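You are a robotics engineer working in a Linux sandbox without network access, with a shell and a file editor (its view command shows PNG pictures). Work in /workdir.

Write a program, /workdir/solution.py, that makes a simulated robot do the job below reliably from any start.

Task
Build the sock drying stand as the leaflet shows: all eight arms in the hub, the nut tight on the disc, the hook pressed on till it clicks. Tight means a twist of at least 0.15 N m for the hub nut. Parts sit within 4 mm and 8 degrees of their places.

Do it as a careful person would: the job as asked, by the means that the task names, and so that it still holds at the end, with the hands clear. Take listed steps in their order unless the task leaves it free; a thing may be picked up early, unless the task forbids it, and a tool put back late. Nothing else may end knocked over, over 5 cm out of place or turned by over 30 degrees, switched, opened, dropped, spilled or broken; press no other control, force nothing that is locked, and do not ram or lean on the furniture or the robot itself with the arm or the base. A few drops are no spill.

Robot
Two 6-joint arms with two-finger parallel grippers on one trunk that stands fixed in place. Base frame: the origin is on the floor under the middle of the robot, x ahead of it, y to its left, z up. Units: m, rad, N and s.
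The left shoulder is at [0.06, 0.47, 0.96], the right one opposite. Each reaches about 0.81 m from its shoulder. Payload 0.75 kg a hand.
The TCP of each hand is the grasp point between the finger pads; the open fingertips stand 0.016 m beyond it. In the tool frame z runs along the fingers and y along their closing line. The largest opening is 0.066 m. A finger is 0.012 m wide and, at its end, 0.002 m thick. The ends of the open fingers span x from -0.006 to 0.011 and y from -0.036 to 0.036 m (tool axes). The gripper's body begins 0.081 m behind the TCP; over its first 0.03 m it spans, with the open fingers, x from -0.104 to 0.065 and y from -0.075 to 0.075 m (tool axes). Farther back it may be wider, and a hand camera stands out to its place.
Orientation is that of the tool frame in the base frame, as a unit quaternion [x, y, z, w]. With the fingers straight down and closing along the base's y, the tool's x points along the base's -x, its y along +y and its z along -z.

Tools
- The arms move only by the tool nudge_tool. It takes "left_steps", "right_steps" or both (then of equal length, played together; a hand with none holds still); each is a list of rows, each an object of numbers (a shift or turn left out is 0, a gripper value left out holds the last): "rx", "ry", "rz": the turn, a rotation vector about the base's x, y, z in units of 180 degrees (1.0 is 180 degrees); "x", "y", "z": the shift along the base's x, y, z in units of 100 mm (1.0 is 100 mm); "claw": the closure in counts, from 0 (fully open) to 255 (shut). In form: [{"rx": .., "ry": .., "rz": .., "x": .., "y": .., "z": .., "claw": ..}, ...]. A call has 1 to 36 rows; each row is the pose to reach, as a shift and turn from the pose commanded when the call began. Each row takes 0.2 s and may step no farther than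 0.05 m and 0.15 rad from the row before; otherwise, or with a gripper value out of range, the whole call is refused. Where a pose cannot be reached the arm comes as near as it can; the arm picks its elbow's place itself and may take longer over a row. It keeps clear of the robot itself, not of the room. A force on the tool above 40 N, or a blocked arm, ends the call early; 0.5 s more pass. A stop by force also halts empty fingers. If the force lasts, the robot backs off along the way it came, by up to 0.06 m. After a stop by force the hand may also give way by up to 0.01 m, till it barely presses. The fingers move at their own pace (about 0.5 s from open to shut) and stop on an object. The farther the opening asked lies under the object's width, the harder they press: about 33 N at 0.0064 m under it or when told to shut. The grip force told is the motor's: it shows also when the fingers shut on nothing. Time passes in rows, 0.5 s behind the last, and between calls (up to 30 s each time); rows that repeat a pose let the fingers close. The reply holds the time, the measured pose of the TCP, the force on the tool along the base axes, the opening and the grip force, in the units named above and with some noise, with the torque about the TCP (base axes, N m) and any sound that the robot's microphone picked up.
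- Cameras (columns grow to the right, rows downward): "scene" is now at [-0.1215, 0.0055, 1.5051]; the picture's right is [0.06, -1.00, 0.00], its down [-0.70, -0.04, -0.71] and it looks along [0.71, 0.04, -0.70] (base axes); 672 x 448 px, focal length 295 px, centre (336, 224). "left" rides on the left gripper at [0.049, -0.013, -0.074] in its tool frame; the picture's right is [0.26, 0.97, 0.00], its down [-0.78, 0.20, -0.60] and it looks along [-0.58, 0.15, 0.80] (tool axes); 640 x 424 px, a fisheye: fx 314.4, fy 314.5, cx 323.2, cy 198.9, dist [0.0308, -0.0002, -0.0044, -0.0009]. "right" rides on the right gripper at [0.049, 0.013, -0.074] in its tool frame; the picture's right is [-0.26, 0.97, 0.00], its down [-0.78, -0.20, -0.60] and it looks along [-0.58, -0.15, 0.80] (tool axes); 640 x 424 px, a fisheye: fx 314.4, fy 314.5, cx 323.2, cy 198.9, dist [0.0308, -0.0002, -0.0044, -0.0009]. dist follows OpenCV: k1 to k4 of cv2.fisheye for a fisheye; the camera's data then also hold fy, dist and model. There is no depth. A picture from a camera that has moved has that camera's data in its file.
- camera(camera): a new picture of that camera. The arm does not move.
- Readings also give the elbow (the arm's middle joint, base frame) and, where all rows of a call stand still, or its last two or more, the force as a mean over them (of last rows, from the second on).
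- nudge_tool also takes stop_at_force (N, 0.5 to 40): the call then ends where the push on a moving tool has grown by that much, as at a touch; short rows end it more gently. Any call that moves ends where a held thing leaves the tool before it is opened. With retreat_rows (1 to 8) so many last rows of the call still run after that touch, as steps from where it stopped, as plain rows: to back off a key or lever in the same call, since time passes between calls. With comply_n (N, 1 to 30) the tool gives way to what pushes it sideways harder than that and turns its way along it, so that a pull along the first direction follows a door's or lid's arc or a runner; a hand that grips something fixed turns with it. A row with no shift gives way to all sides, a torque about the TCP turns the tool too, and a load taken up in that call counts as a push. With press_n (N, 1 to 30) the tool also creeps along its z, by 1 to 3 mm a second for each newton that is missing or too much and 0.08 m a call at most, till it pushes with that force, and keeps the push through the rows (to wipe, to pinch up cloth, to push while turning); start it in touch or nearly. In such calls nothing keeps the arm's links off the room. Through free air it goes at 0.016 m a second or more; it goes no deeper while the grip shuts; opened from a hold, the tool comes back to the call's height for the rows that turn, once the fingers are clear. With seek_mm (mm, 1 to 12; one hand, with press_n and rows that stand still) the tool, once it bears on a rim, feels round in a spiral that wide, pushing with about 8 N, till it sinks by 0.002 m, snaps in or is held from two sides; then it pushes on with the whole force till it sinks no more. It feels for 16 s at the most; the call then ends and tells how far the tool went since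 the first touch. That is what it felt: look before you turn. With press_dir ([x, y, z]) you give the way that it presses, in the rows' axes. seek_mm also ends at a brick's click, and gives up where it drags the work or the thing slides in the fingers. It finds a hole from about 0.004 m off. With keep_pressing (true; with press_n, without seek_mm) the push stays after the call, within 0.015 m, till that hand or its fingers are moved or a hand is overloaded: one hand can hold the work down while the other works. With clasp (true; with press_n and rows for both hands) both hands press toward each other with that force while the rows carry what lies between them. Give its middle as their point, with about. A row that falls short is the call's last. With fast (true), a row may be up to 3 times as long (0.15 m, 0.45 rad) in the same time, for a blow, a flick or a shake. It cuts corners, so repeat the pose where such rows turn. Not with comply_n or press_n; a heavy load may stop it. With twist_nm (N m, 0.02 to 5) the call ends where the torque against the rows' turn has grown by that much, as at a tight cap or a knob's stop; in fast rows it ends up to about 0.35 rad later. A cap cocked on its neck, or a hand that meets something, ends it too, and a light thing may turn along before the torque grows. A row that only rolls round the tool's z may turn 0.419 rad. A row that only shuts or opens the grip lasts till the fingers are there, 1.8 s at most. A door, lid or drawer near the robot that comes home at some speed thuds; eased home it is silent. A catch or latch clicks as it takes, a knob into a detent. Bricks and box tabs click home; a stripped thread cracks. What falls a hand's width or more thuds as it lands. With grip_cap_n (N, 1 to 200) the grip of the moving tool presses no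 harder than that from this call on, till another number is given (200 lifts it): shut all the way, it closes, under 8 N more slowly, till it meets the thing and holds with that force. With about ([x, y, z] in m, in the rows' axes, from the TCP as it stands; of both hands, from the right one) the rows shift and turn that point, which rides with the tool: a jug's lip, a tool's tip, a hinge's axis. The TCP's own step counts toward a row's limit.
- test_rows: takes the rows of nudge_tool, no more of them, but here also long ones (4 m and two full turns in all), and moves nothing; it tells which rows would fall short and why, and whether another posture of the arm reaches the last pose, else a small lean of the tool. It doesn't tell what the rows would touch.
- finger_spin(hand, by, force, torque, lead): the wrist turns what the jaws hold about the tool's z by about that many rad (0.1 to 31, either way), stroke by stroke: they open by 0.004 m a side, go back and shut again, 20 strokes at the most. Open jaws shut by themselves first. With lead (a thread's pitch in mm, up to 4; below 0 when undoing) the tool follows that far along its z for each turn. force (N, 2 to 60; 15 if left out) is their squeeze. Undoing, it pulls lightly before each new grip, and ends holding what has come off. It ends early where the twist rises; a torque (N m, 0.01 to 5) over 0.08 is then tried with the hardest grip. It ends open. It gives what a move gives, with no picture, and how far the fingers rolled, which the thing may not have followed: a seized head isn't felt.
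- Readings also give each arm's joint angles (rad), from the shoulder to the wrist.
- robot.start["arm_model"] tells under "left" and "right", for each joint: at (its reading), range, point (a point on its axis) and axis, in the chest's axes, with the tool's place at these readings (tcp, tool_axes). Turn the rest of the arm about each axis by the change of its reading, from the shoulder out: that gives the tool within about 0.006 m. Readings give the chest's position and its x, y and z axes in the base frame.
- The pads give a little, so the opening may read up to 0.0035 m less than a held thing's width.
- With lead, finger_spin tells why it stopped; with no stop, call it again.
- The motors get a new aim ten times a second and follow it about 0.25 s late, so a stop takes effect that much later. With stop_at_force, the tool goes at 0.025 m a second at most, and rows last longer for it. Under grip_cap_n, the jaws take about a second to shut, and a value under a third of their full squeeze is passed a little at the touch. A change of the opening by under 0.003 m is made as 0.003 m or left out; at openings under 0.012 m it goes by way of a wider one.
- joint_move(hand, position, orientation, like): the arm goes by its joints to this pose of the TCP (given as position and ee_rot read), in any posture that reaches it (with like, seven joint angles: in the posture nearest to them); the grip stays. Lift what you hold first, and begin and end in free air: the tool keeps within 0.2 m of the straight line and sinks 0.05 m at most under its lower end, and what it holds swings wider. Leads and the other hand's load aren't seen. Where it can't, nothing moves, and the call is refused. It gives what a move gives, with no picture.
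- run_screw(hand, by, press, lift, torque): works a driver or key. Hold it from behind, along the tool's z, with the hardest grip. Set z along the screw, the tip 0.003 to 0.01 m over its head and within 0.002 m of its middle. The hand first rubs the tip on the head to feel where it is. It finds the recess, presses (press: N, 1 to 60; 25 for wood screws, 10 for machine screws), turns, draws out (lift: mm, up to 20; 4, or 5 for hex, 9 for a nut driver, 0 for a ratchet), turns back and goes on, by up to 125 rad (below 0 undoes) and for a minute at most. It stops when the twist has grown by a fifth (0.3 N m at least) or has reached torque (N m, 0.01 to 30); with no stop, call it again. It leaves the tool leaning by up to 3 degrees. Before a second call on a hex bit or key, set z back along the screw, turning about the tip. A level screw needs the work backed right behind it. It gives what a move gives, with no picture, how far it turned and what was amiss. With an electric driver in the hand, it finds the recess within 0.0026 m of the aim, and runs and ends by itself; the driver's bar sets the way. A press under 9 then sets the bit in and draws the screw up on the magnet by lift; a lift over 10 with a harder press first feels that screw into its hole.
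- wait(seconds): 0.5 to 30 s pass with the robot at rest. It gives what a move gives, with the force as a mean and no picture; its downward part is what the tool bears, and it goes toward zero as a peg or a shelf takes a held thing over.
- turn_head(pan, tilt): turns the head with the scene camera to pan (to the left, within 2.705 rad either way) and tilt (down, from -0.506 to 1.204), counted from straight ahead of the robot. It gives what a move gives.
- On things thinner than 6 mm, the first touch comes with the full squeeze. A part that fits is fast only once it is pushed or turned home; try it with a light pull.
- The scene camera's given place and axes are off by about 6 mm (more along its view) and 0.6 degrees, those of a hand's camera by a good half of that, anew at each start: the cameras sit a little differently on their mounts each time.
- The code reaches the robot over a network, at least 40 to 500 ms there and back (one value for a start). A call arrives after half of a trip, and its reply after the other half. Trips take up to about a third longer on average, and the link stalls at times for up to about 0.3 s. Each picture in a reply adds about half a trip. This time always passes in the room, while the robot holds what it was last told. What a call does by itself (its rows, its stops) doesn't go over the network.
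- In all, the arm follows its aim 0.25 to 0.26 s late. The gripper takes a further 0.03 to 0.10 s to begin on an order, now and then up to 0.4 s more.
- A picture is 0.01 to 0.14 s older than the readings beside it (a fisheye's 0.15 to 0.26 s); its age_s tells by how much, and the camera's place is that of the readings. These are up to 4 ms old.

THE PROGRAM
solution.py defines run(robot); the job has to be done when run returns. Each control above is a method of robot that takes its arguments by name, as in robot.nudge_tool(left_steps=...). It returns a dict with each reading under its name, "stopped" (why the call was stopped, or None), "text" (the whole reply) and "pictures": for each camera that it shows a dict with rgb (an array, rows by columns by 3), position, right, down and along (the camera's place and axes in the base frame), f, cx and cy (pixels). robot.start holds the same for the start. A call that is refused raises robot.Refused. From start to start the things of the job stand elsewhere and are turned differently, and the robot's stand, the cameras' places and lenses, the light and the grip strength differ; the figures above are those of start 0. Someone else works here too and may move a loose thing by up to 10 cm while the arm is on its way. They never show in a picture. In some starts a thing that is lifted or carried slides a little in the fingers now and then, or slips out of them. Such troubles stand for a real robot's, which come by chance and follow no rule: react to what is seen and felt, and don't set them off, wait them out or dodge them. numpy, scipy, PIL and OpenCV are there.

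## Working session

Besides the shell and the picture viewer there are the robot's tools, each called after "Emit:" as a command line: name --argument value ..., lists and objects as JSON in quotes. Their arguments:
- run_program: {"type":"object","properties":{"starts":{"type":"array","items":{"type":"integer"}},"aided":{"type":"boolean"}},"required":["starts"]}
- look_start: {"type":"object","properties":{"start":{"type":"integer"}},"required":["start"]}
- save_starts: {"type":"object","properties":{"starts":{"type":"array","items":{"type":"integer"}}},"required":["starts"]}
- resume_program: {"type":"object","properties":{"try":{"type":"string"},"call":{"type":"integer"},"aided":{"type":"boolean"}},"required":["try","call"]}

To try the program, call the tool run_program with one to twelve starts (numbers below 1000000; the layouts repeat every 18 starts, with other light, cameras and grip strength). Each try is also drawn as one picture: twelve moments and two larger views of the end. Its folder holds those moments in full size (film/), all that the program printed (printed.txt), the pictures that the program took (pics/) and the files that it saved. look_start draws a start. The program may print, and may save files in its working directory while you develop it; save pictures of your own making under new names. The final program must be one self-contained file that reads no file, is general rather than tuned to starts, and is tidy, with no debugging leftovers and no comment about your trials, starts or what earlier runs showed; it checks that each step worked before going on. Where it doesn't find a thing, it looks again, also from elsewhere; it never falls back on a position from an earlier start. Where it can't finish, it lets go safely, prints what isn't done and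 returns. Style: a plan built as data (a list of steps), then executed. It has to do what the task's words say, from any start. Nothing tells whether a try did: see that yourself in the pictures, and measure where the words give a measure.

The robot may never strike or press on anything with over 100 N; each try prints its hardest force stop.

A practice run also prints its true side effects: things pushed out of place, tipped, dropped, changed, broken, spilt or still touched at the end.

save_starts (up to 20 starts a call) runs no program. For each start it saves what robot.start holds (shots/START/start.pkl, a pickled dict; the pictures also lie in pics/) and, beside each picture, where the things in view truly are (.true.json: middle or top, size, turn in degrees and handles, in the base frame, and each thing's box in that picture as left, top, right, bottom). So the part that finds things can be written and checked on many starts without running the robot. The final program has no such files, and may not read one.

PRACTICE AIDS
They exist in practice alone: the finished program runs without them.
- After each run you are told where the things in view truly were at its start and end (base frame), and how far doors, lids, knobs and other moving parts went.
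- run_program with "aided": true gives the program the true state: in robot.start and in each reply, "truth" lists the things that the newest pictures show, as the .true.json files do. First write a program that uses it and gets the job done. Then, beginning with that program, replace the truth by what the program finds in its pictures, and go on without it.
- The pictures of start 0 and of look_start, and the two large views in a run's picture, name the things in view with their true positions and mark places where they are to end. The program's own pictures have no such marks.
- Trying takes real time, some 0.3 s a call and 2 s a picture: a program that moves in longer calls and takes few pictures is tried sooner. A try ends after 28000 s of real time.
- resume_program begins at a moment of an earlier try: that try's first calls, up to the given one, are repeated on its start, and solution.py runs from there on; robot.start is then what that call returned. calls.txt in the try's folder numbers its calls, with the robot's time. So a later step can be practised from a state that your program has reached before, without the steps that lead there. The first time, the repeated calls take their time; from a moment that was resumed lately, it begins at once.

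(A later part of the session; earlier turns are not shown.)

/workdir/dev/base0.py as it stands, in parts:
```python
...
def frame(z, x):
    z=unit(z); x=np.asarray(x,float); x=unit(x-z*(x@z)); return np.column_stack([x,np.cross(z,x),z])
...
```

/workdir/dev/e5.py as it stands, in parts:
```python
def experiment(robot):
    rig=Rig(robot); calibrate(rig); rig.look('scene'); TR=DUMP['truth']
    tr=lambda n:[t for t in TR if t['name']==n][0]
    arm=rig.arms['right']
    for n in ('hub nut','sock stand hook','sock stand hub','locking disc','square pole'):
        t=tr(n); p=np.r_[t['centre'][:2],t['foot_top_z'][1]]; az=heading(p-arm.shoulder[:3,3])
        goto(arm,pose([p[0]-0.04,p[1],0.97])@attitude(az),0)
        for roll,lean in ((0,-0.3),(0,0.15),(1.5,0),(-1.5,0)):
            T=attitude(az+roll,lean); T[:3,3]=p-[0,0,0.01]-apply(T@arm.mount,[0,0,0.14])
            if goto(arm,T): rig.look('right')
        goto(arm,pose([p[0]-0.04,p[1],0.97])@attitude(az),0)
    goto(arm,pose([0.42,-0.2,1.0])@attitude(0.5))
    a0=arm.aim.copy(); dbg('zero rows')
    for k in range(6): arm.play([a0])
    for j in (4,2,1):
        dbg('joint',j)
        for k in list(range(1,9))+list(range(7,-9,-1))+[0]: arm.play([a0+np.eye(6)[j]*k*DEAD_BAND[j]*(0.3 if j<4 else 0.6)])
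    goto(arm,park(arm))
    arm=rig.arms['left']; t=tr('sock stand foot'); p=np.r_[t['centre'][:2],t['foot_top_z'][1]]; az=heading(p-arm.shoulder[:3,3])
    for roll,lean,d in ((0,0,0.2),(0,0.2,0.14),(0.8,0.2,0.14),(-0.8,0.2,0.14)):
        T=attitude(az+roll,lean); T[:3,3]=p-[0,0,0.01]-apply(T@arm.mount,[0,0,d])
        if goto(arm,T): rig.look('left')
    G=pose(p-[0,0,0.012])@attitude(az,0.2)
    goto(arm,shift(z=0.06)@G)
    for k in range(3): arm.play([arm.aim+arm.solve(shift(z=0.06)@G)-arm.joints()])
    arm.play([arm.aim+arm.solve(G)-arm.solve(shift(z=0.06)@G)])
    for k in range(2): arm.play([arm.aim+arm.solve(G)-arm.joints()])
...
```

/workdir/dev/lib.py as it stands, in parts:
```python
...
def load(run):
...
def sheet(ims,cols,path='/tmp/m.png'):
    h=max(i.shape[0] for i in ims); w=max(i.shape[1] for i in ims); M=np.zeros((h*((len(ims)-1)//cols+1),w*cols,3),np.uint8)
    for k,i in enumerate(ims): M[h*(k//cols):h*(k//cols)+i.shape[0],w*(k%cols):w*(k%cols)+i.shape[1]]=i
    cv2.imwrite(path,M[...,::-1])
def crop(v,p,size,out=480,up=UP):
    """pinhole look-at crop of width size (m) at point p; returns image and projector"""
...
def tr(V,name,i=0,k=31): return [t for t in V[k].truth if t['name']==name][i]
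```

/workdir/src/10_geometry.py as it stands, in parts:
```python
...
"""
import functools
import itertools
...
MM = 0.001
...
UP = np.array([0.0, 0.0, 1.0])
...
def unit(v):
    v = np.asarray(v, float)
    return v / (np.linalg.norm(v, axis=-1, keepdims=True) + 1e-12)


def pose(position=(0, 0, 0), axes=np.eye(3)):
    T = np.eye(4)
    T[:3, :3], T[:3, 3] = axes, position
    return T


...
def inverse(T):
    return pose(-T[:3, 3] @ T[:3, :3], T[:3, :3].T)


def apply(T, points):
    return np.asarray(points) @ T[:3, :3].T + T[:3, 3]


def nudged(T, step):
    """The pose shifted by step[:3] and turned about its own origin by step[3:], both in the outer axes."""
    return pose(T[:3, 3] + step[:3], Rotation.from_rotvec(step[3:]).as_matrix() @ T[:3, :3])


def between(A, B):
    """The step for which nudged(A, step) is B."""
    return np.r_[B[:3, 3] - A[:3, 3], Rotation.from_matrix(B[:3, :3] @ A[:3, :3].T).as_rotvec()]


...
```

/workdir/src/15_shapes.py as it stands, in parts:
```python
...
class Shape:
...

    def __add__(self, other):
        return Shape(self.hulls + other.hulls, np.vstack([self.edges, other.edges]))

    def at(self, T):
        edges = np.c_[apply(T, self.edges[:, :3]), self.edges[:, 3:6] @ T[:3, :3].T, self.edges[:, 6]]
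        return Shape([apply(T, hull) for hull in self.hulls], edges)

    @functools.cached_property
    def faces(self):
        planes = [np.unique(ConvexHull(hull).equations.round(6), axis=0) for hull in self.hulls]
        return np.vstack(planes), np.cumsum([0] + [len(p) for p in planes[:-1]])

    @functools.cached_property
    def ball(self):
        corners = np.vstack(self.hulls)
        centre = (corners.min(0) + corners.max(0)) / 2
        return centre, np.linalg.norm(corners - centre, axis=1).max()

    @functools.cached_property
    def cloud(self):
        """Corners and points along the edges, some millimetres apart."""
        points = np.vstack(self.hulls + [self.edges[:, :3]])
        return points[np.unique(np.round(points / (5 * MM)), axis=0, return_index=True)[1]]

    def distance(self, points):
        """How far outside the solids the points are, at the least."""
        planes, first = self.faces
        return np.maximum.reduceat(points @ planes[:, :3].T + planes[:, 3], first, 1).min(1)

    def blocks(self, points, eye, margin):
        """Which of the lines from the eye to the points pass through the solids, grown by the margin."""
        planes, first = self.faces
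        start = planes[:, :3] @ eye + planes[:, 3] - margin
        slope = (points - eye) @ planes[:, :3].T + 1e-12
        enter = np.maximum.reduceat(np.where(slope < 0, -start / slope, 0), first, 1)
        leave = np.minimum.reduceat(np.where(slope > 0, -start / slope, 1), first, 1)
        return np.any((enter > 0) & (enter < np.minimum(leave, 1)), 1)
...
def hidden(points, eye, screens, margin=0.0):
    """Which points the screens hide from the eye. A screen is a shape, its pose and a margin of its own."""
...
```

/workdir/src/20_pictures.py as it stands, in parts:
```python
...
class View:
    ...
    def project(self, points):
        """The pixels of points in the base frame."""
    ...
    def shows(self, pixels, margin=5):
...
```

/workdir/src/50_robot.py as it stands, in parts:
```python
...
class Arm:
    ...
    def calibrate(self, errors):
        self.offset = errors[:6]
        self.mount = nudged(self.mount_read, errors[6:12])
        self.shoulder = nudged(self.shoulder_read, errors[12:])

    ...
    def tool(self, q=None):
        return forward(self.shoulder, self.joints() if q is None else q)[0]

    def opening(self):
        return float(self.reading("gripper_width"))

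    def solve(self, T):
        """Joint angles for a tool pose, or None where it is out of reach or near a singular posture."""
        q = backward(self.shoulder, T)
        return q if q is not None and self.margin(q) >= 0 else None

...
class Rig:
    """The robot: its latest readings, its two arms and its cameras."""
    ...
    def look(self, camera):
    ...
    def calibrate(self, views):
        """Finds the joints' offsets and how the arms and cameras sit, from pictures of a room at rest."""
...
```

View /tmp/m.png

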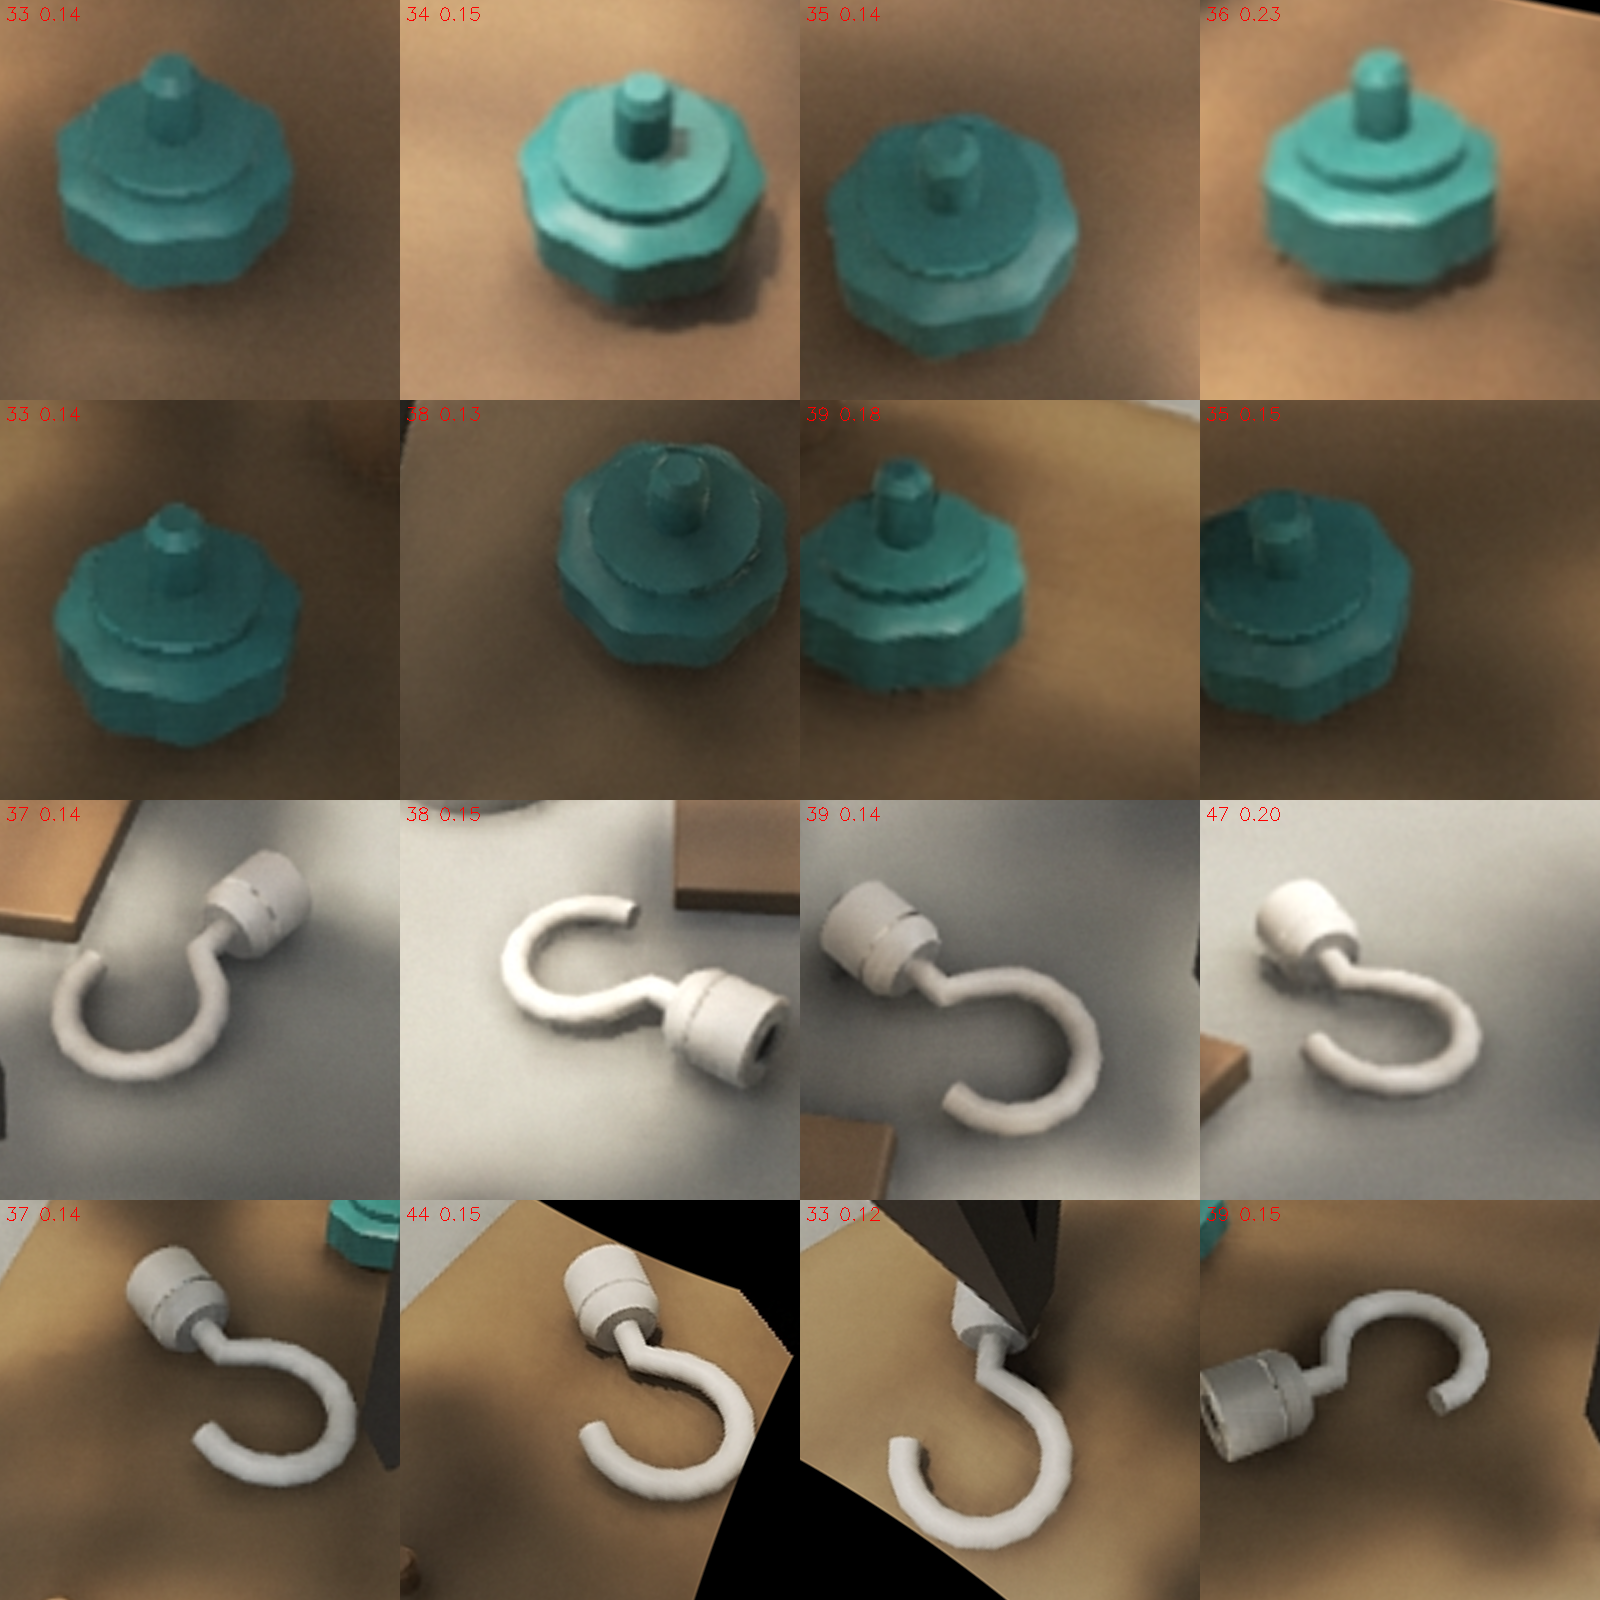

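View /tmp/m2.png

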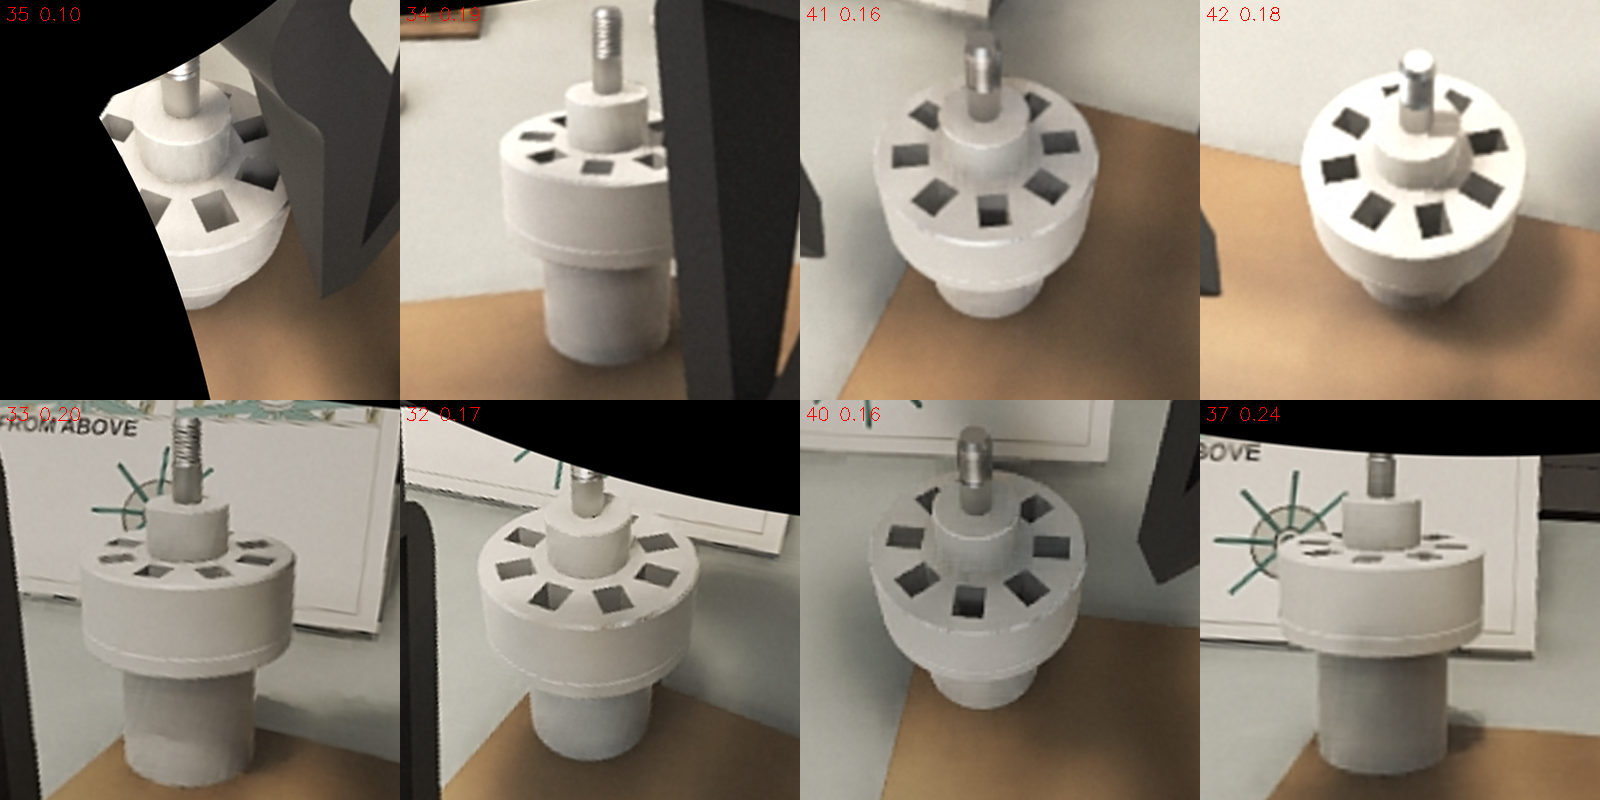

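```bash
cd /workdir && python3 - <<'E'
s=open('src/20_pictures.py').read()
s=s.rstrip('\n')+'''

    @functools.cached_property
    def slopes(self):
        """How each colour changes along the columns and along the rows, against the brightness nearby."""
        image = cv2.GaussianBlur(self.rgb.astype(np.float32), (0, 0), 0.6)
        level = cv2.GaussianBlur(image.mean(2), (0, 0), 8)[..., None] + 60
        return [(cv2.Sobel(image, cv2.CV_32F, *way) * 1250 / level).astype(np.int16) for way in ((1, 0), (0, 1))]

    def slopes_at(self, pixels):
        return [1e-4 * cv2.remap(slope, pixels.astype(np.float32), None, cv2.INTER_CUBIC).astype(np.float32)
                for slope in self.slopes]

    def seen_from(self, T):
        """The same view with its poses given in another frame."""
        view, back = copy.copy(self), inverse(T)
        view.slopes, view.pose = self.slopes, back @ self.pose
        view.screens = [(shape, back @ U, margin) for shape, U, margin in self.screens]
        return view


'''
open('src/20_pictures.py','w').write(s)
s=open('src/10_geometry.py').read().replace('import functools','import copy\nimport functools')
open('src/10_geometry.py','w').write(s)
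E
cat > src/35_fitting.py <<'E'
# ---------------------------------------------------------------- fitting shapes to pictures

FAINT = 0.016


def outline(edges, eye):
    """Where the edge samples lie for an eye at this place."""
    centre, direction, radius = edges[:, :3], edges[:, 3:6], edges[:, 6:]
    sight = np.cross(direction, np.cross(eye - centre, direction))
    sine = np.minimum(np.abs(radius) / (np.linalg.norm(sight, axis=1, keepdims=True) + 1e-9), 1)
    return centre + radius * np.sqrt(1 - sine ** 2) * np.cross(direction, unit(sight)) + abs(radius) * sine * unit(sight)


class Probe:
    """The edges that one view shows near the edges of a shape, up to reach pixels to either side."""

    def __init__(self, shape, T, view, screens, reach, stride=1):
        eye = view.pose[:3, 3]
        own_eye = apply(inverse(T), eye)
        local = outline(shape.edges[::stride], own_eye)
        points, direction = apply(T, local), shape.edges[::stride, 3:6] @ T[:3, :3].T
        seen = view.shows(view.project(points)) & (np.abs(np.sum(unit(points - eye) * direction, 1)) < 0.97)
        seen[seen] = ~shape.blocks(local[seen], own_eye, -0.15 * MM)
        seen[seen] = ~hidden(points[seen], eye, view.screens + list(screens))
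        self.samples, self.points, self.count = stride * np.flatnonzero(seen), points[seen], seen.sum()
        if not self.count:
            return
        self.pixels = view.project(self.points)
        by_shift = (view.project(self.points[:, None] + 1e-5 * np.eye(3)) - self.pixels[:, None]) * 1e5
        along = np.einsum("ni,nij->nj", direction[seen], by_shift)
        self.weight = np.minimum(np.linalg.norm(along, axis=1) * 2 * MM / 5, 1)
        self.normal = unit(along)[:, ::-1] * [1, -1]
        across = np.einsum("nij,nj->ni", by_shift, self.normal)
        self.by_step = np.c_[across, np.cross(self.points - T[:3, 3], across)]

        offsets = np.arange(-reach - 1, reach + 2)
        track = self.pixels[:, None] + offsets[:, None] * self.normal[:, None]
        x, y = view.slopes_at(track)
        nx, ny = self.normal.T[..., None, None].astype(np.float32)
        rise, skew = np.sqrt(((x * nx + y * ny) ** 2).mean(2)), ((y * nx - x * ny) ** 2).mean(2)
        before, here, after = rise[:, :-2], rise[:, 1:-1], rise[:, 2:]
        power = np.maximum(here ** 2 - 4 * skew[:, 1:-1], 0) * ((here > before) & (here >= after))
        self.strength = power / (power + FAINT ** 2) * (0.7 + 0.3 * np.tanh(here / (6 * FAINT)))
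        bend = np.minimum(before + after - 2 * here, -1e-6)
        self.place = offsets[1:-1] + np.clip((before - after) / (2 * bend), -0.5, 0.5)
        self.reach = reach

    def match(self, step, blur):
        """For the shape moved by this step: how well each sample lies on an edge, and how far that is."""
        miss = self.place - (self.by_step @ step)[:, None]
        pull = self.strength * np.exp(-0.5 * (miss / blur) ** 2)
        return pull.max(1), (pull * miss).sum(1) / (pull.sum(1) + 1e-9)

    def rate(self, steps, blur):
        """The same, roughly, for many steps at once."""
        nearness = np.exp(-0.5 * (np.arange(-3 * blur, 3 * blur + 1) / blur) ** 2)
        spread = np.minimum(cv2.filter2D(self.strength, -1, nearness[None], borderType=cv2.BORDER_CONSTANT), 0.9)
        column = np.clip(np.rint(self.by_step @ steps.T).astype(int) + self.reach + 1, 0, 2 * self.reach + 2)
        return self.weight @ np.take_along_axis(np.pad(spread, ((0, 0), (1, 1))), column, 1)


@dataclasses.dataclass
class Fit:
    pose: np.ndarray
    quality: float = 0.0
    support: float = 0.0
    covariance: np.ndarray = None


def refine(shape, T, views, screens, expected, stiffness, stray, rounds):
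    """Draws a shape onto the nearest edges. Each camera may be off by about stray."""
    strays = np.zeros((len(views), 6))
    for blurs in rounds:
        probes = [Probe(shape, nudged(T, own), view, screens, int(3 * blurs[0] + 2))
                  for view, own in zip(views, strays)]
        step, moves = np.zeros(6), np.zeros_like(strays)
        for blur in blurs:
            normal, pull = stiffness.copy(), stiffness @ (between(T, expected) - step)
            support, total, own_terms = 0.0, 1e-9, []
            for k, probe in enumerate(probes):
                if not probe.count:
                    continue
                hold, miss = probe.match(step + moves[k], blur)
                weighted = probe.by_step.T * (probe.weight * hold / (hold + 0.25) / blur ** 2)
                H, g = weighted @ probe.by_step, weighted @ miss
                loose = np.linalg.inv(H[:3, :3] + np.eye(3) / stray ** 2)
                own_pull = g[:3] - (strays[k] + moves[k])[:3] / stray ** 2
                normal += H - H[:, :3] @ loose @ H[:3]
                pull += g - H[:, :3] @ loose @ own_pull
                own_terms.append((k, loose @ own_pull, loose @ H[:3]))
                support, total = support + probe.weight @ hold, total + probe.weight.sum()
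            change = np.linalg.solve(normal, pull)
            step += change
            for k, free, tied in own_terms:
                moves[k, :3] += free - tied @ change
        T, strays = nudged(T, step), strays + moves
    return Fit(T, support / total, support, np.linalg.inv(normal))


def fit(shape, T, spread, views, screens=(), stray=0.5 * MM, tries=4):
    """The pose, within about spread of T (as a step), at which the shape's edges best match the views."""
    spread = np.asarray(spread, float)
    factor = np.diag(spread) if spread.ndim == 1 else spread
    stiffness = np.linalg.inv(factor @ factor.T)
    draws = np.random.default_rng(0).normal(size=(1500, 6))
    steps, rating, moves = draws @ factor.T, np.zeros(len(draws)), []
    for view in views:
        first = Probe(shape, T, view, screens, 1, stride=3)
        if first.count > 5:
            moves.append(first.by_step[::max(1, first.count // 12)] @ steps.T)
            size = np.sqrt(np.mean(moves[-1] ** 2))
            probe = Probe(shape, T, view, screens, int(min(3 * size + 3, 60)), stride=3)
            rating += probe.rate(steps, int(np.clip(size / 4, 2, 4)))
    if not moves:
        return Fit(T)
    moves, starts = np.vstack(moves), [T]
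    for _ in range(tries - 1):
        best = rating.argmax()
        if rating[best] > 0:
            starts.append(nudged(T, steps[best]))
            rating[np.mean((moves - moves[:, [best]]) ** 2, 0) < 3.0 ** 2] = 0
    rough = [refine(shape, start, views, screens, T, stiffness, stray, [(3, 3, 2, 2), (2, 1.4, 1, 1)])
             for start in starts]
    best = max(rough, key=lambda f: f.support * f.quality - 0.2 * between(T, f.pose) @ stiffness @ between(T, f.pose))
    return refine(shape, best.pose, views, screens, T, stiffness, stray, [(1.6, 1.3, 1, 0.8, 0.8, 0.8)])


E
sed -i 's/^import copy$/import copy\nimport dataclasses/' src/10_geometry.py
cat > /tmp/a.py <<'E'
exec(open('/workdir/dev/lib.py').read())
ims=[]
log,V,D=load('007_start3'); log8,V8,D8=load('007_start8')
for n,size,dz in (('sock stand foot',0.18,0),('sock stand foot',0.06,0.03),('square pole',0.06,-0.06),('square pole',0.04,0.07),('locking disc',0.07,0)):
  for W in (V,V8):
    p=np.array(tr(W,n)['centre'])+dz*UP
    c=[(np.linalg.norm(p-v.pose[:3,3]),v) for v in W[:-1] if v.shows(v.project(p),25) and not hidden(p[None],v.pose[:3,3],v.screens,0.006)[0]]
    c.sort(key=lambda x:x[0]/(0.1+np.linalg.norm(unit(p-x[1].pose[:3,3])[:2])))
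    for d,v in c[:2]:
        im,_=crop(v,p,size,380); cv2.putText(im,f'{v.n} {d:.2f}',(5,20),0,0.6,(255,0,0),1); ims.append(im)
sheet(ims,4)
E
python3 /tmp/a.py; cat dev/cam0.py; sed -n 1,60p dev/e4.py | cut -c1-200
```

```text
def rays(pic,uv):
    uv=np.asarray(uv,float)
    x=(uv[...,0]-pic['cx'])/pic['f']; y=(uv[...,1]-pic['cy'])/pic.get('fy',pic['f'])
    if 'dist' not in pic:
        d=np.stack([x,y,np.ones_like(x)],-1); return d/np.linalg.norm(d,axis=-1,keepdims=True)
    r=np.hypot(x,y)+1e-12; t=r.copy(); k=pic['dist']
    for _ in range(8):
        t2=t*t; t=r/(1+t2*(k[0]+t2*(k[1]+t2*(k[2]+t2*k[3]))))
    s=np.sin(t)/r
    return np.stack([x*s,y*s,np.cos(t)],-1)
def proj(pic,X):
    if 'dist' not in pic:
        s=1/X[...,2]
    else:
        r=np.hypot(X[...,0],X[...,1])+1e-12; t=np.arctan2(r,X[...,2]); t2=t*t; k=pic['dist']
        s=t*(1+t2*(k[0]+t2*(k[1]+t2*(k[2]+t2*k[3]))))/r
    return np.stack([pic['cx']+pic['f']*X[...,0]*s,pic['cy']+pic.get('fy',pic['f'])*X[...,1]*s],-1)
def campose(pic):
    return np.array(pic['position']),Rot.from_matrix(np.column_stack([pic['right'],pic['down'],pic['along']])).as_matrix()
OFF={'left':np.array([31,-11,3,-60,42,13])*1e-3,'right':np.array([-2,-8,4,39,-25,-40])*1e-3}
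BAND=np.array([5,10,14,4,4,7])*1e-3
def tgo(b,h,p,R,n=2,**kw):
    q=ik(h,np.array(p,float),R)-OFF[h]; print(len(b.log),'q',q)
    c=q+np.sign(q-qread(b.last,h))*BAND*0.7-[0,0.018,0,0,0,0]
    r=qmove(b,h,c,hold=1,**kw)
    for k in range(n):
        c=c+(q-qread(b.last,h)); r=qmove(b,h,c)
    print('   err',((q-qread(b.last,h))*1e3).round(),r[h+'_gripper_width'],r[h+'_ft_force'])
def line(b,h,p0,p1,R,n=4):
    for k in range(1,n+1): tgo(b,h,np.array(p0)+(np.array(p1)-p0)*k/n,R,n=2 if k==n else 0)
def claw(b,h,c):
    r=b.call('nudge_tool',**{h+'_steps':[{'claw':c}]*2}); print('claw',c,r[h+'_gripper_width'],r[h+'_grip_force'])
def run(robot):
    b=Bot(robot)
    try:
        jmove(b,'left',[0.3,0.5,1.05],tilted(0,0))
        jmove(b,'right',[0.35,-0.1,0.95],tilted(30,0))
        tgo(b,'right',[0.40,-0.55,0.80],tilted(0,-30),n=0)
        for c in (0,64,128,192,255,0):
            claw(b,'right',c); b.pic('right')
        tgo(b,'right',[0.35,-0.55,1.0],tilted(0,0),n=0)
        tgo(b,'right',[0.30,-0.05,0.97],tilted(75,25),n=0)
        u=np.array([np.cos(np.radians(86)),np.sin(np.radians(86)),0]); c=np.array([0.282,0.406,0.823]); R=tilted(-94,0)
        g=c+0.03*u+[0,0,0.003]
        tgo(b,'left',c+[0,0,0.06],tilted(0,0),n=0); b.pic('left')
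        tgo(b,'left',g+[0,0.04,0.06],R,n=0); b.pic('left')
        claw(b,'left',140)
        tgo(b,'left',g+[0,0,0.03],R); b.pic('left')
        tgo(b,'left',g,R); b.pic('left'); claw(b,'left',255); b.pic('left')
        line(b,'left',g,g+[0,0,0.12],R); b.pic('left')
        for az,z in ((-10,0.93),(-10,0.99),(-50,0.99),(60,0.99),(100,0.98),(-170,0.95)):
            tgo(b,'left',[0.31,0.075,z],tilted(az,0),n=0); b.pic('right'); b.pic('left')
        tgo(b,'left',[0.33,0.2,0.92],tilted(-10,0),n=0); b.pic('right'); b.pic('scene')
        tgo(b,'left',[0.33,0.2,0.92],tilted(80,0),n=0); b.pic('right'); b.pic('scene')
        tgo(b,'left',[0.33,0.2,0.92],tilted(-100,0),n=0); b.pic('right')
        tgo(b,'right',[0.35,-0.55,1.0],tilted(0,0),n=0)
        tgo(b,'left',g+[0,0,0.12],R); line(b,'left',g+[0,0,0.12],g,R,8); claw(b,'left',140); line(b,'left',g,g+[0,0,0.1],R); claw(b,'left',0); b.pic('left')
        g=np.array([0.448,0.078,0.80]); R=tilted(-45,0)
        tgo(b,'left',g+[0,0,0.1],R); line(b,'left',g+[0,0,0.1],g,R); claw(b,'left',255); b.pic('left')
        line(b,'left',g,g+[0,0,0.03],R,2); print(b.call('wait',seconds=1)['left_ft_force']); b.pic('left')
        g2=g+[-0.08,0.08,0]; R=tilted(0,0)
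        tgo(b,'left',g2+[0,0,0.03],R); tgo(b,'left',g2+[0,0,0.01],R); print(b.call('wait',seconds=1)['left_ft_force']); tgo(b,'left',g2,R)
        q=ik('left',*b.cmd['left'])
        for k in range(6):
            q[1]+=0.008; q[2]+=0.006; qmove(b,'left',q,hold=2)
        tgo(b,'left',g2,R); claw(b,'left',0); line(b,'left',g2,g2+[0,0,0.1],R); b.pic('scene')
    finally:
        b.save()
        print('.'*2000)
```

View /tmp/m.png

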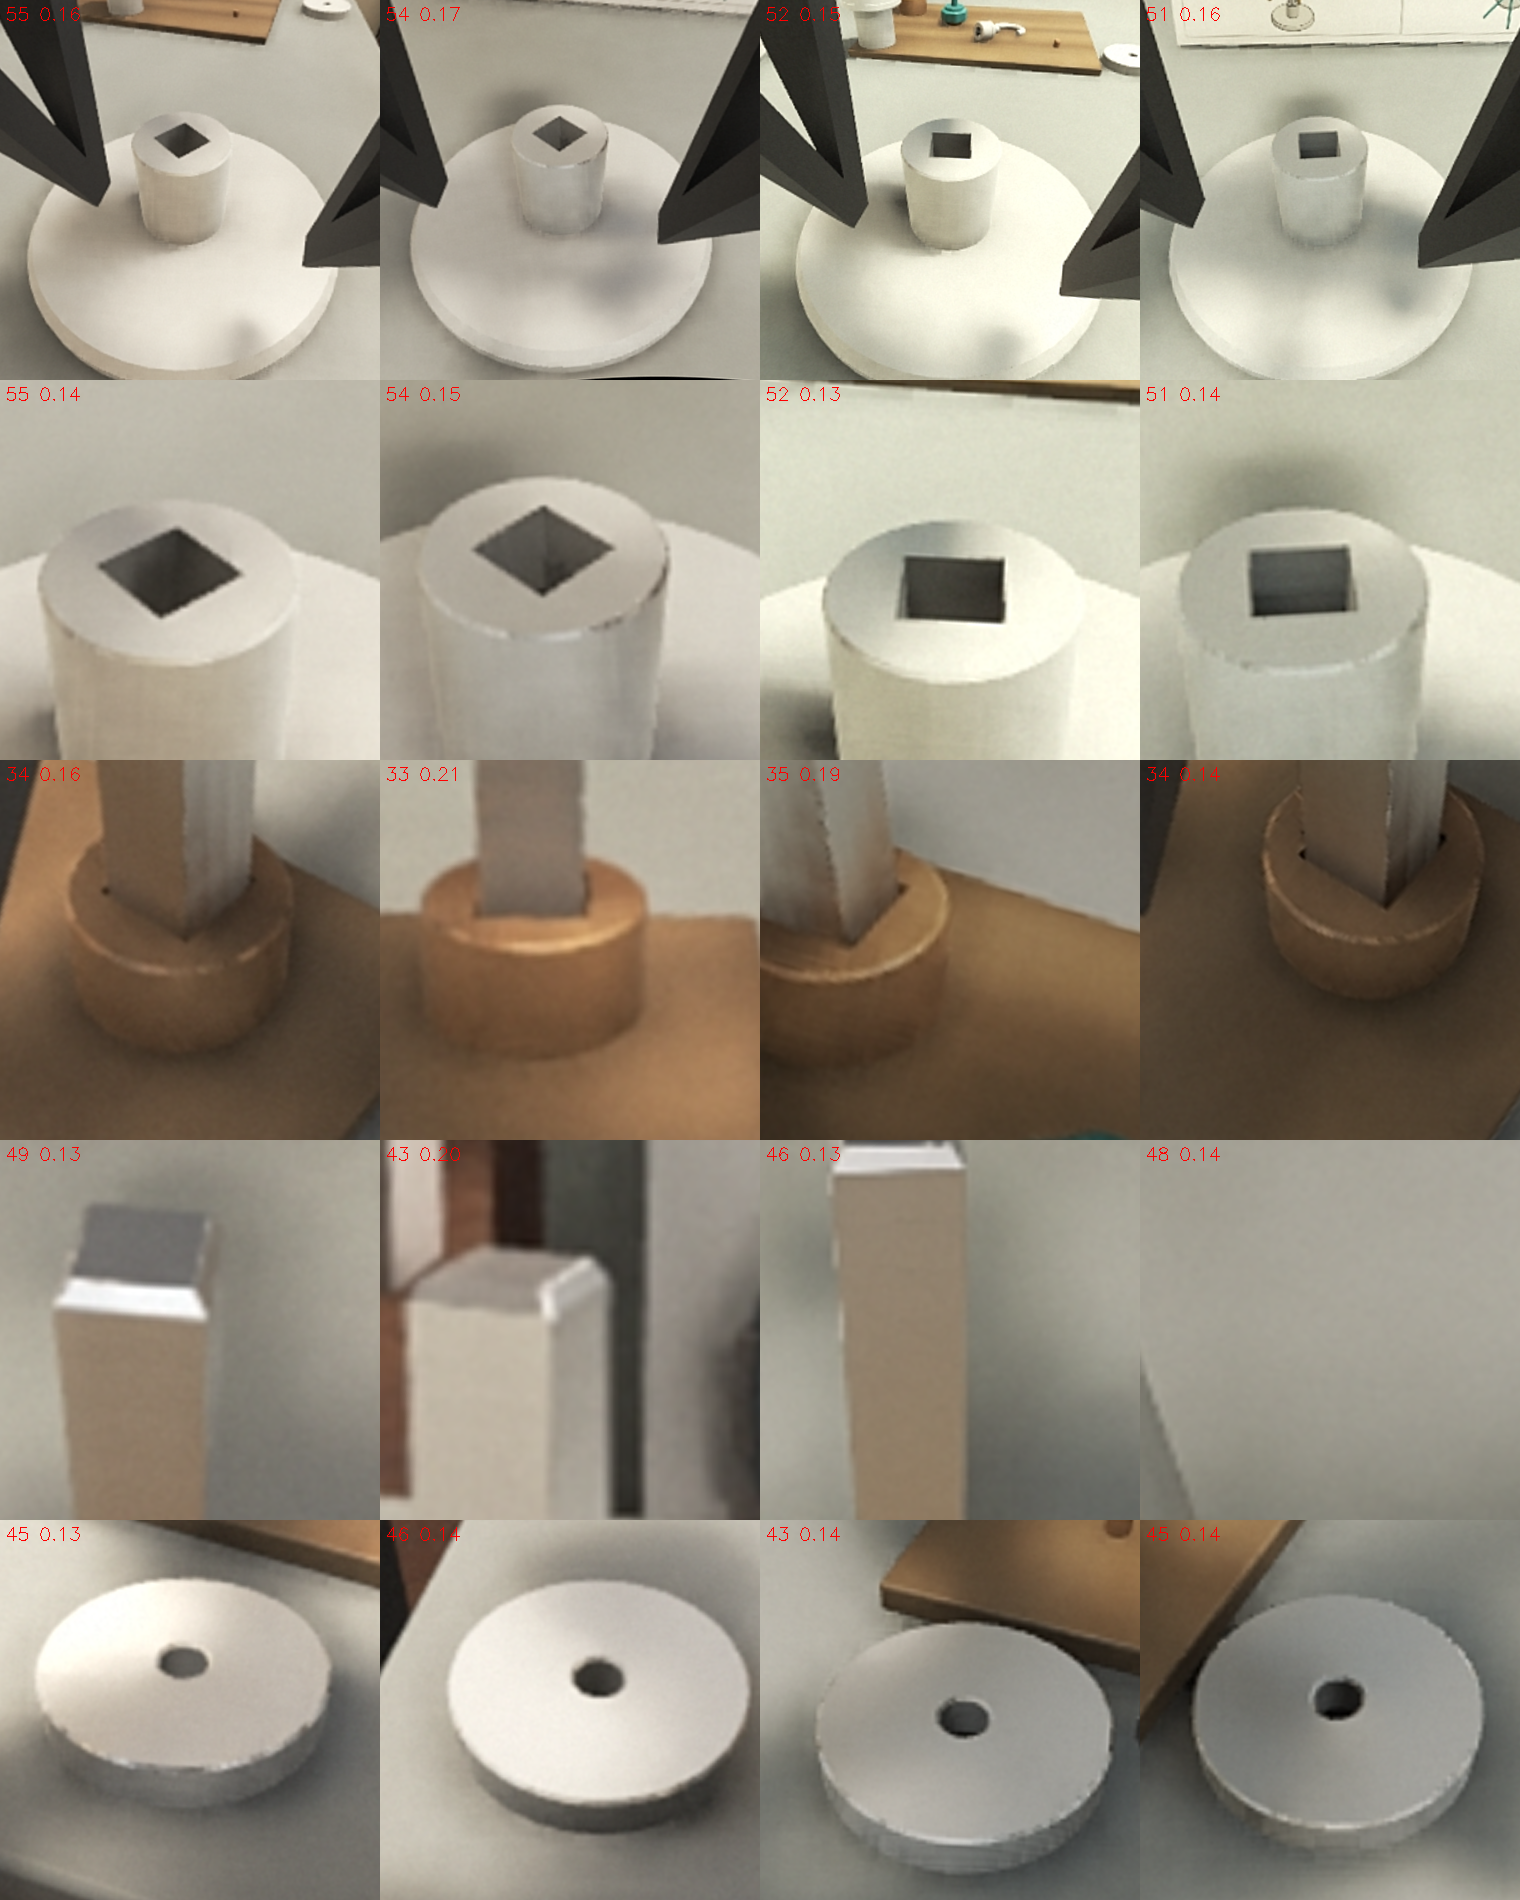

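```bash
cd /workdir && sed -n 1,40p dev/base0.py | cut -c1-220; ls runs/006_start17 runs/006_start17/pics | head -30; python3 - <<'E'
import pickle,glob
f=glob.glob('/workdir/runs/006_start17/*.pkl'); print(f)
d=pickle.load(open(f[0],'rb')); print(type(d),len(d))
for x in d[:6]: print(x[0], list(x[2].keys())[:30], {k:list(v.keys()) for k,v in x[2].get('pictures',{}).items()})
E
```

```text
import numpy as np, cv2, pickle, time
from scipy.spatial.transform import Rotation as Rot, Slerp
np.set_printoptions(precision=4, suppress=True, linewidth=160)
def unit(v):
    v=np.asarray(v,float); return v/np.linalg.norm(v)
def frame(z, x):
    z=unit(z); x=np.asarray(x,float); x=unit(x-z*(x@z)); return np.column_stack([x,np.cross(z,x),z])
CAMP={'left':np.array([0.049,-0.013,-0.074]),'right':np.array([0.049,0.013,-0.074])}
CAMA={'left':unit([-0.58,0.15,0.80]),'right':unit([-0.58,-0.15,0.80])}
def tilted(az,tilt,roll=0):
    """az: heading of the fingers, tilt from straight down, roll about tool z (deg)"""
    R0=np.array([[-1,0,0],[0,1,0],[0,0,-1.]])
    return (Rot.from_euler('z',az,degrees=True)*Rot.from_euler('y',-tilt,degrees=True)).as_matrix()@R0@Rot.from_euler('z',roll,degrees=True).as_matrix()
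class Bot:
    def __init__(s,robot):
        s.r=robot; s.last=robot.start; s.log=[]
        s.cmd={h:s.pose(h) for h in ('left','right')}
        s.rec('start',{},robot.start)
    def rec(s,name,kw,rep):
        s.log.append((name,kw,{k:v for k,v in rep.items()},{h:(p.copy(),R.copy()) for h,(p,R) in s.cmd.items()}))
    def call(s,name,**kw):
        rep=getattr(s.r,name)(**kw)
        if 'left_position' in rep: s.last=rep
        s.rec(name,kw,rep)
        return rep
    def save(s):
        pickle.dump(s.log,open('log.pkl','wb'))
    def pose(s,h):
        return np.array(s.last[h+'_position']),Rot.from_quat(s.last[h+'_ee_rot']).as_matrix()
    def move(s,h,p=None,R=None,claw=None,step=0.03,turn=0.12,hold=0,**kw):
        p0,R0=s.cmd[h]
        p=p0 if p is None else np.asarray(p,float); R=R0 if R is None else R
        d=p-p0; w=Rot.from_matrix(R@R0.T).as_rotvec()
        n=max(1,int(np.ceil(max(np.linalg.norm(d)/step,np.linalg.norm(w)/turn))))
        rows=[]
        for i in list(range(1,n+1))+[n]*hold:
            r=dict(zip(('x','y','z','rx','ry','rz'),map(float,np.r_[d*10,w/np.pi]*i/n)))
            if claw is not None: r['claw']=claw
            rows.append(r)
        s.cmd[h]=(p,R)
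runs/006_start17:
calls.txt
film
film.png
log.pkl
pics
printed.txt
solution.py

runs/006_start17/pics:
000_left.json
000_left.png
000_right.json
000_right.png
000_scene.json
000_scene.png
006_right.json
006_right.png
008_right.json
008_right.png
010_right.json
010_right.png
013_right.json
013_right.png
015_right.json
015_right.png
017_right.json
017_right.png
023_left.json
023_left.png
['/workdir/runs/006_start17/log.pkl']
<class 'list'> 133
start ['stopped', 'text', 'clock', 'left_position', 'left_ee_rot', 'left_ft_force', 'left_wrist_torque', 'left_gripper_width', 'left_grip_force', 'left_joint angles', 'left_elbow', 'right_position', 'right_ee_rot', 'right_ft_force', 'right_wrist_torque', 'right_gripper_width', 'right_grip_force', 'right_joint angles', 'right_elbow', 'chest position', 'chest axes', 'head pan, tilt', 'truth', 'pictures', 'arm_model'] {'scene': ['position', 'right', 'down', 'along', 'f', 'cx', 'cy', 'age_s', 'rgb'], 'right': ['position', 'right', 'down', 'along', 'f', 'cx', 'cy', 'fy', 'dist', 'model', 'age_s', 'rgb'], 'left': ['position', 'right', 'down', 'along', 'f', 'cx', 'cy', 'fy', 'dist', 'model', 'age_s', 'rgb']}
joint_move ['stopped', 'text', 'clock', 'left_position', 'left_ee_rot', 'left_ft_force', 'left_wrist_torque', 'left_gripper_width', 'left_grip_force', 'left_joint angles', 'left_elbow', 'right_position', 'right_ee_rot', 'right_ft_force', 'right_wrist_torque', 'right_gripper_width', 'right_grip_force', 'right_joint angles', 'right_elbow', 'chest position', 'chest axes', 'head pan, tilt', 'truth', 'pictures'] {}
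joint_move ['stopped', 'text', 'clock', 'left_position', 'left_ee_rot', 'left_ft_force', 'left_wrist_torque', 'left_gripper_width', 'left_grip_force', 'left_joint angles', 'left_elbow', 'right_position', 'right_ee_rot', 'right_ft_force', 'right_wrist_torque', 'right_gripper_width', 'right_grip_force', 'right_joint angles', 'right_elbow', 'chest position', 'chest axes', 'head pan, tilt', 'truth', 'pictures'] {}
nudge_tool ['stopped', 'text', 'clock', 'left_position', 'left_ee_rot', 'left_ft_force', 'left_wrist_torque', 'left_gripper_width', 'left_grip_force', 'left_joint angles', 'left_elbow', 'right_position', 'right_ee_rot', 'right_ft_force', 'right_wrist_torque', 'right_gripper_width', 'right_grip_force', 'right_joint angles', 'right_elbow', "right joints allow a turn about the tool's z of", 'chest position', 'chest axes', 'head pan, tilt', 'truth', 'pictures'] {}
nudge_tool ['stopped', 'text', 'clock', 'left_position', 'left_ee_rot', 'left_ft_force', 'left_mean force', 'left_wrist_torque', 'left_gripper_width', 'left_grip_force', 'left_joint angles', 'left_elbow', 'right_position', 'right_ee_rot', 'right_ft_force', 'right_mean force', 'right_wrist_torque', 'right_gripper_width', 'right_grip_force', 'right_joint angles', 'right_elbow', "right joints allow a turn about the tool's z of", 'chest position', 'chest axes', 'head pan, tilt', 'truth', 'pictures'] {}
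camera ['stopped', 'text', 'taken', 'truth', 'pictures'] {'right': ['position', 'right', 'down', 'along', 'f', 'cx', 'cy', 'fy', 'dist', 'model', 'age_s', 'rgb']}
```

```bash
cd /workdir && cat >> dev/lib.py <<'E'
def load_old(run):
    d=pickle.load(open(f'/workdir/runs/{run}/log.pkl','rb'))
    class R: start=d[0][2]; Refused=KeyError
    rig=Rig(R); V=[]
    if '17' in run:
        rig.arms['left'].calibrate(np.r_[32,-11,2.5,-60,41,15,-0.9,1.8,-2.4,7,-1,0,np.zeros(6)]*1e-3)
        rig.arms['right'].calibrate(np.r_[-2,-6,2,39,-25,-39,-3.8,0.1,4.2,3,3,-1,np.zeros(6)]*1e-3)
    for name,kw,rep,_ in d[1:]:
        if name=='camera':
            R.camera=lambda camera,rep=rep: rep
            v=rig.look(kw['camera']); v.truth=rep.get('truth'); v.n=len(V); v.hands=[(a.tool(),a.opening()) for a in rig.arms.values()]; V.append(v)
        elif 'left_position' in rep: rig.readings=rep
    return V
E
cat > /tmp/a.py <<'E'
exec(open('/workdir/dev/lib.py').read())
V=load_old('006_start17'); print([(v.n,v.camera[0]) for v in V])
for t in V[6].truth:
    if 'board' in t['name'] or t['centre'][0]<0.3: print(t)
ims=[]
for v in V[12:29]:
    if v.camera!='right': continue
    p=apply(v.hands[0][0],[-0.03,0,0.03])
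    im,_=crop(v,p,0.16,560); cv2.putText(im,f'{v.n}',(5,20),0,0.6,(255,0,0),1); ims.append(im[80:504])
ims+=[V[k].rgb for k in (6,7,11)]
sheet(ims,3)
E
python3 /tmp/a.py
```

```text
[(0, 'r'), (1, 'r'), (2, 'r'), (3, 'r'), (4, 'r'), (5, 'r'), (6, 'l'), (7, 'l'), (8, 'l'), (9, 'l'), (10, 'l'), (11, 'l'), (12, 'r'), (13, 'l'), (14, 'r'), (15, 'l'), (16, 'r'), (17, 'l'), (18, 'r'), (19, 'l'), (20, 'r'), (21, 'l'), (22, 'r'), (23, 'l'), (24, 'r'), (25, 's'), (26, 'r'), (27, 's'), (28, 'r'), (29, 'l'), (30, 'l'), (31, 'l'), (32, 's')]
{'name': 'peg arm', 'centre': [0.282, 0.406, 0.791], 'size': [0.132, 0.008, 0.064], 'yaw': -94.0, 'tilt': 0, 'foot_top_z': [0.759, 0.823]}
{'name': 'locking disc', 'centre': [0.293, -0.324, 0.76], 'size': [0.054, 0.054, 0.01], 'yaw': 159.0, 'tilt': 0, 'foot_top_z': [0.755, 0.765]}
{'name': 'hub nut', 'centre': [0.249, -0.19, 0.761], 'size': [0.031, 0.031, 0.029], 'yaw': -161.0, 'tilt': 0, 'foot_top_z': [0.747, 0.776]}
{'name': 'arm board', 'centre': [0.407, 0.392, 0.778], 'size': [0.18, 0.28, 0.062], 'yaw': -94.0, 'tilt': 0, 'foot_top_z': [0.747, 0.809]}
{'name': 'hub board', 'centre': [0.413, -0.269, 0.761], 'size': [0.17, 0.25, 0.028], 'yaw': -86.0, 'tilt': 0, 'foot_top_z': [0.747, 0.775]}
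```

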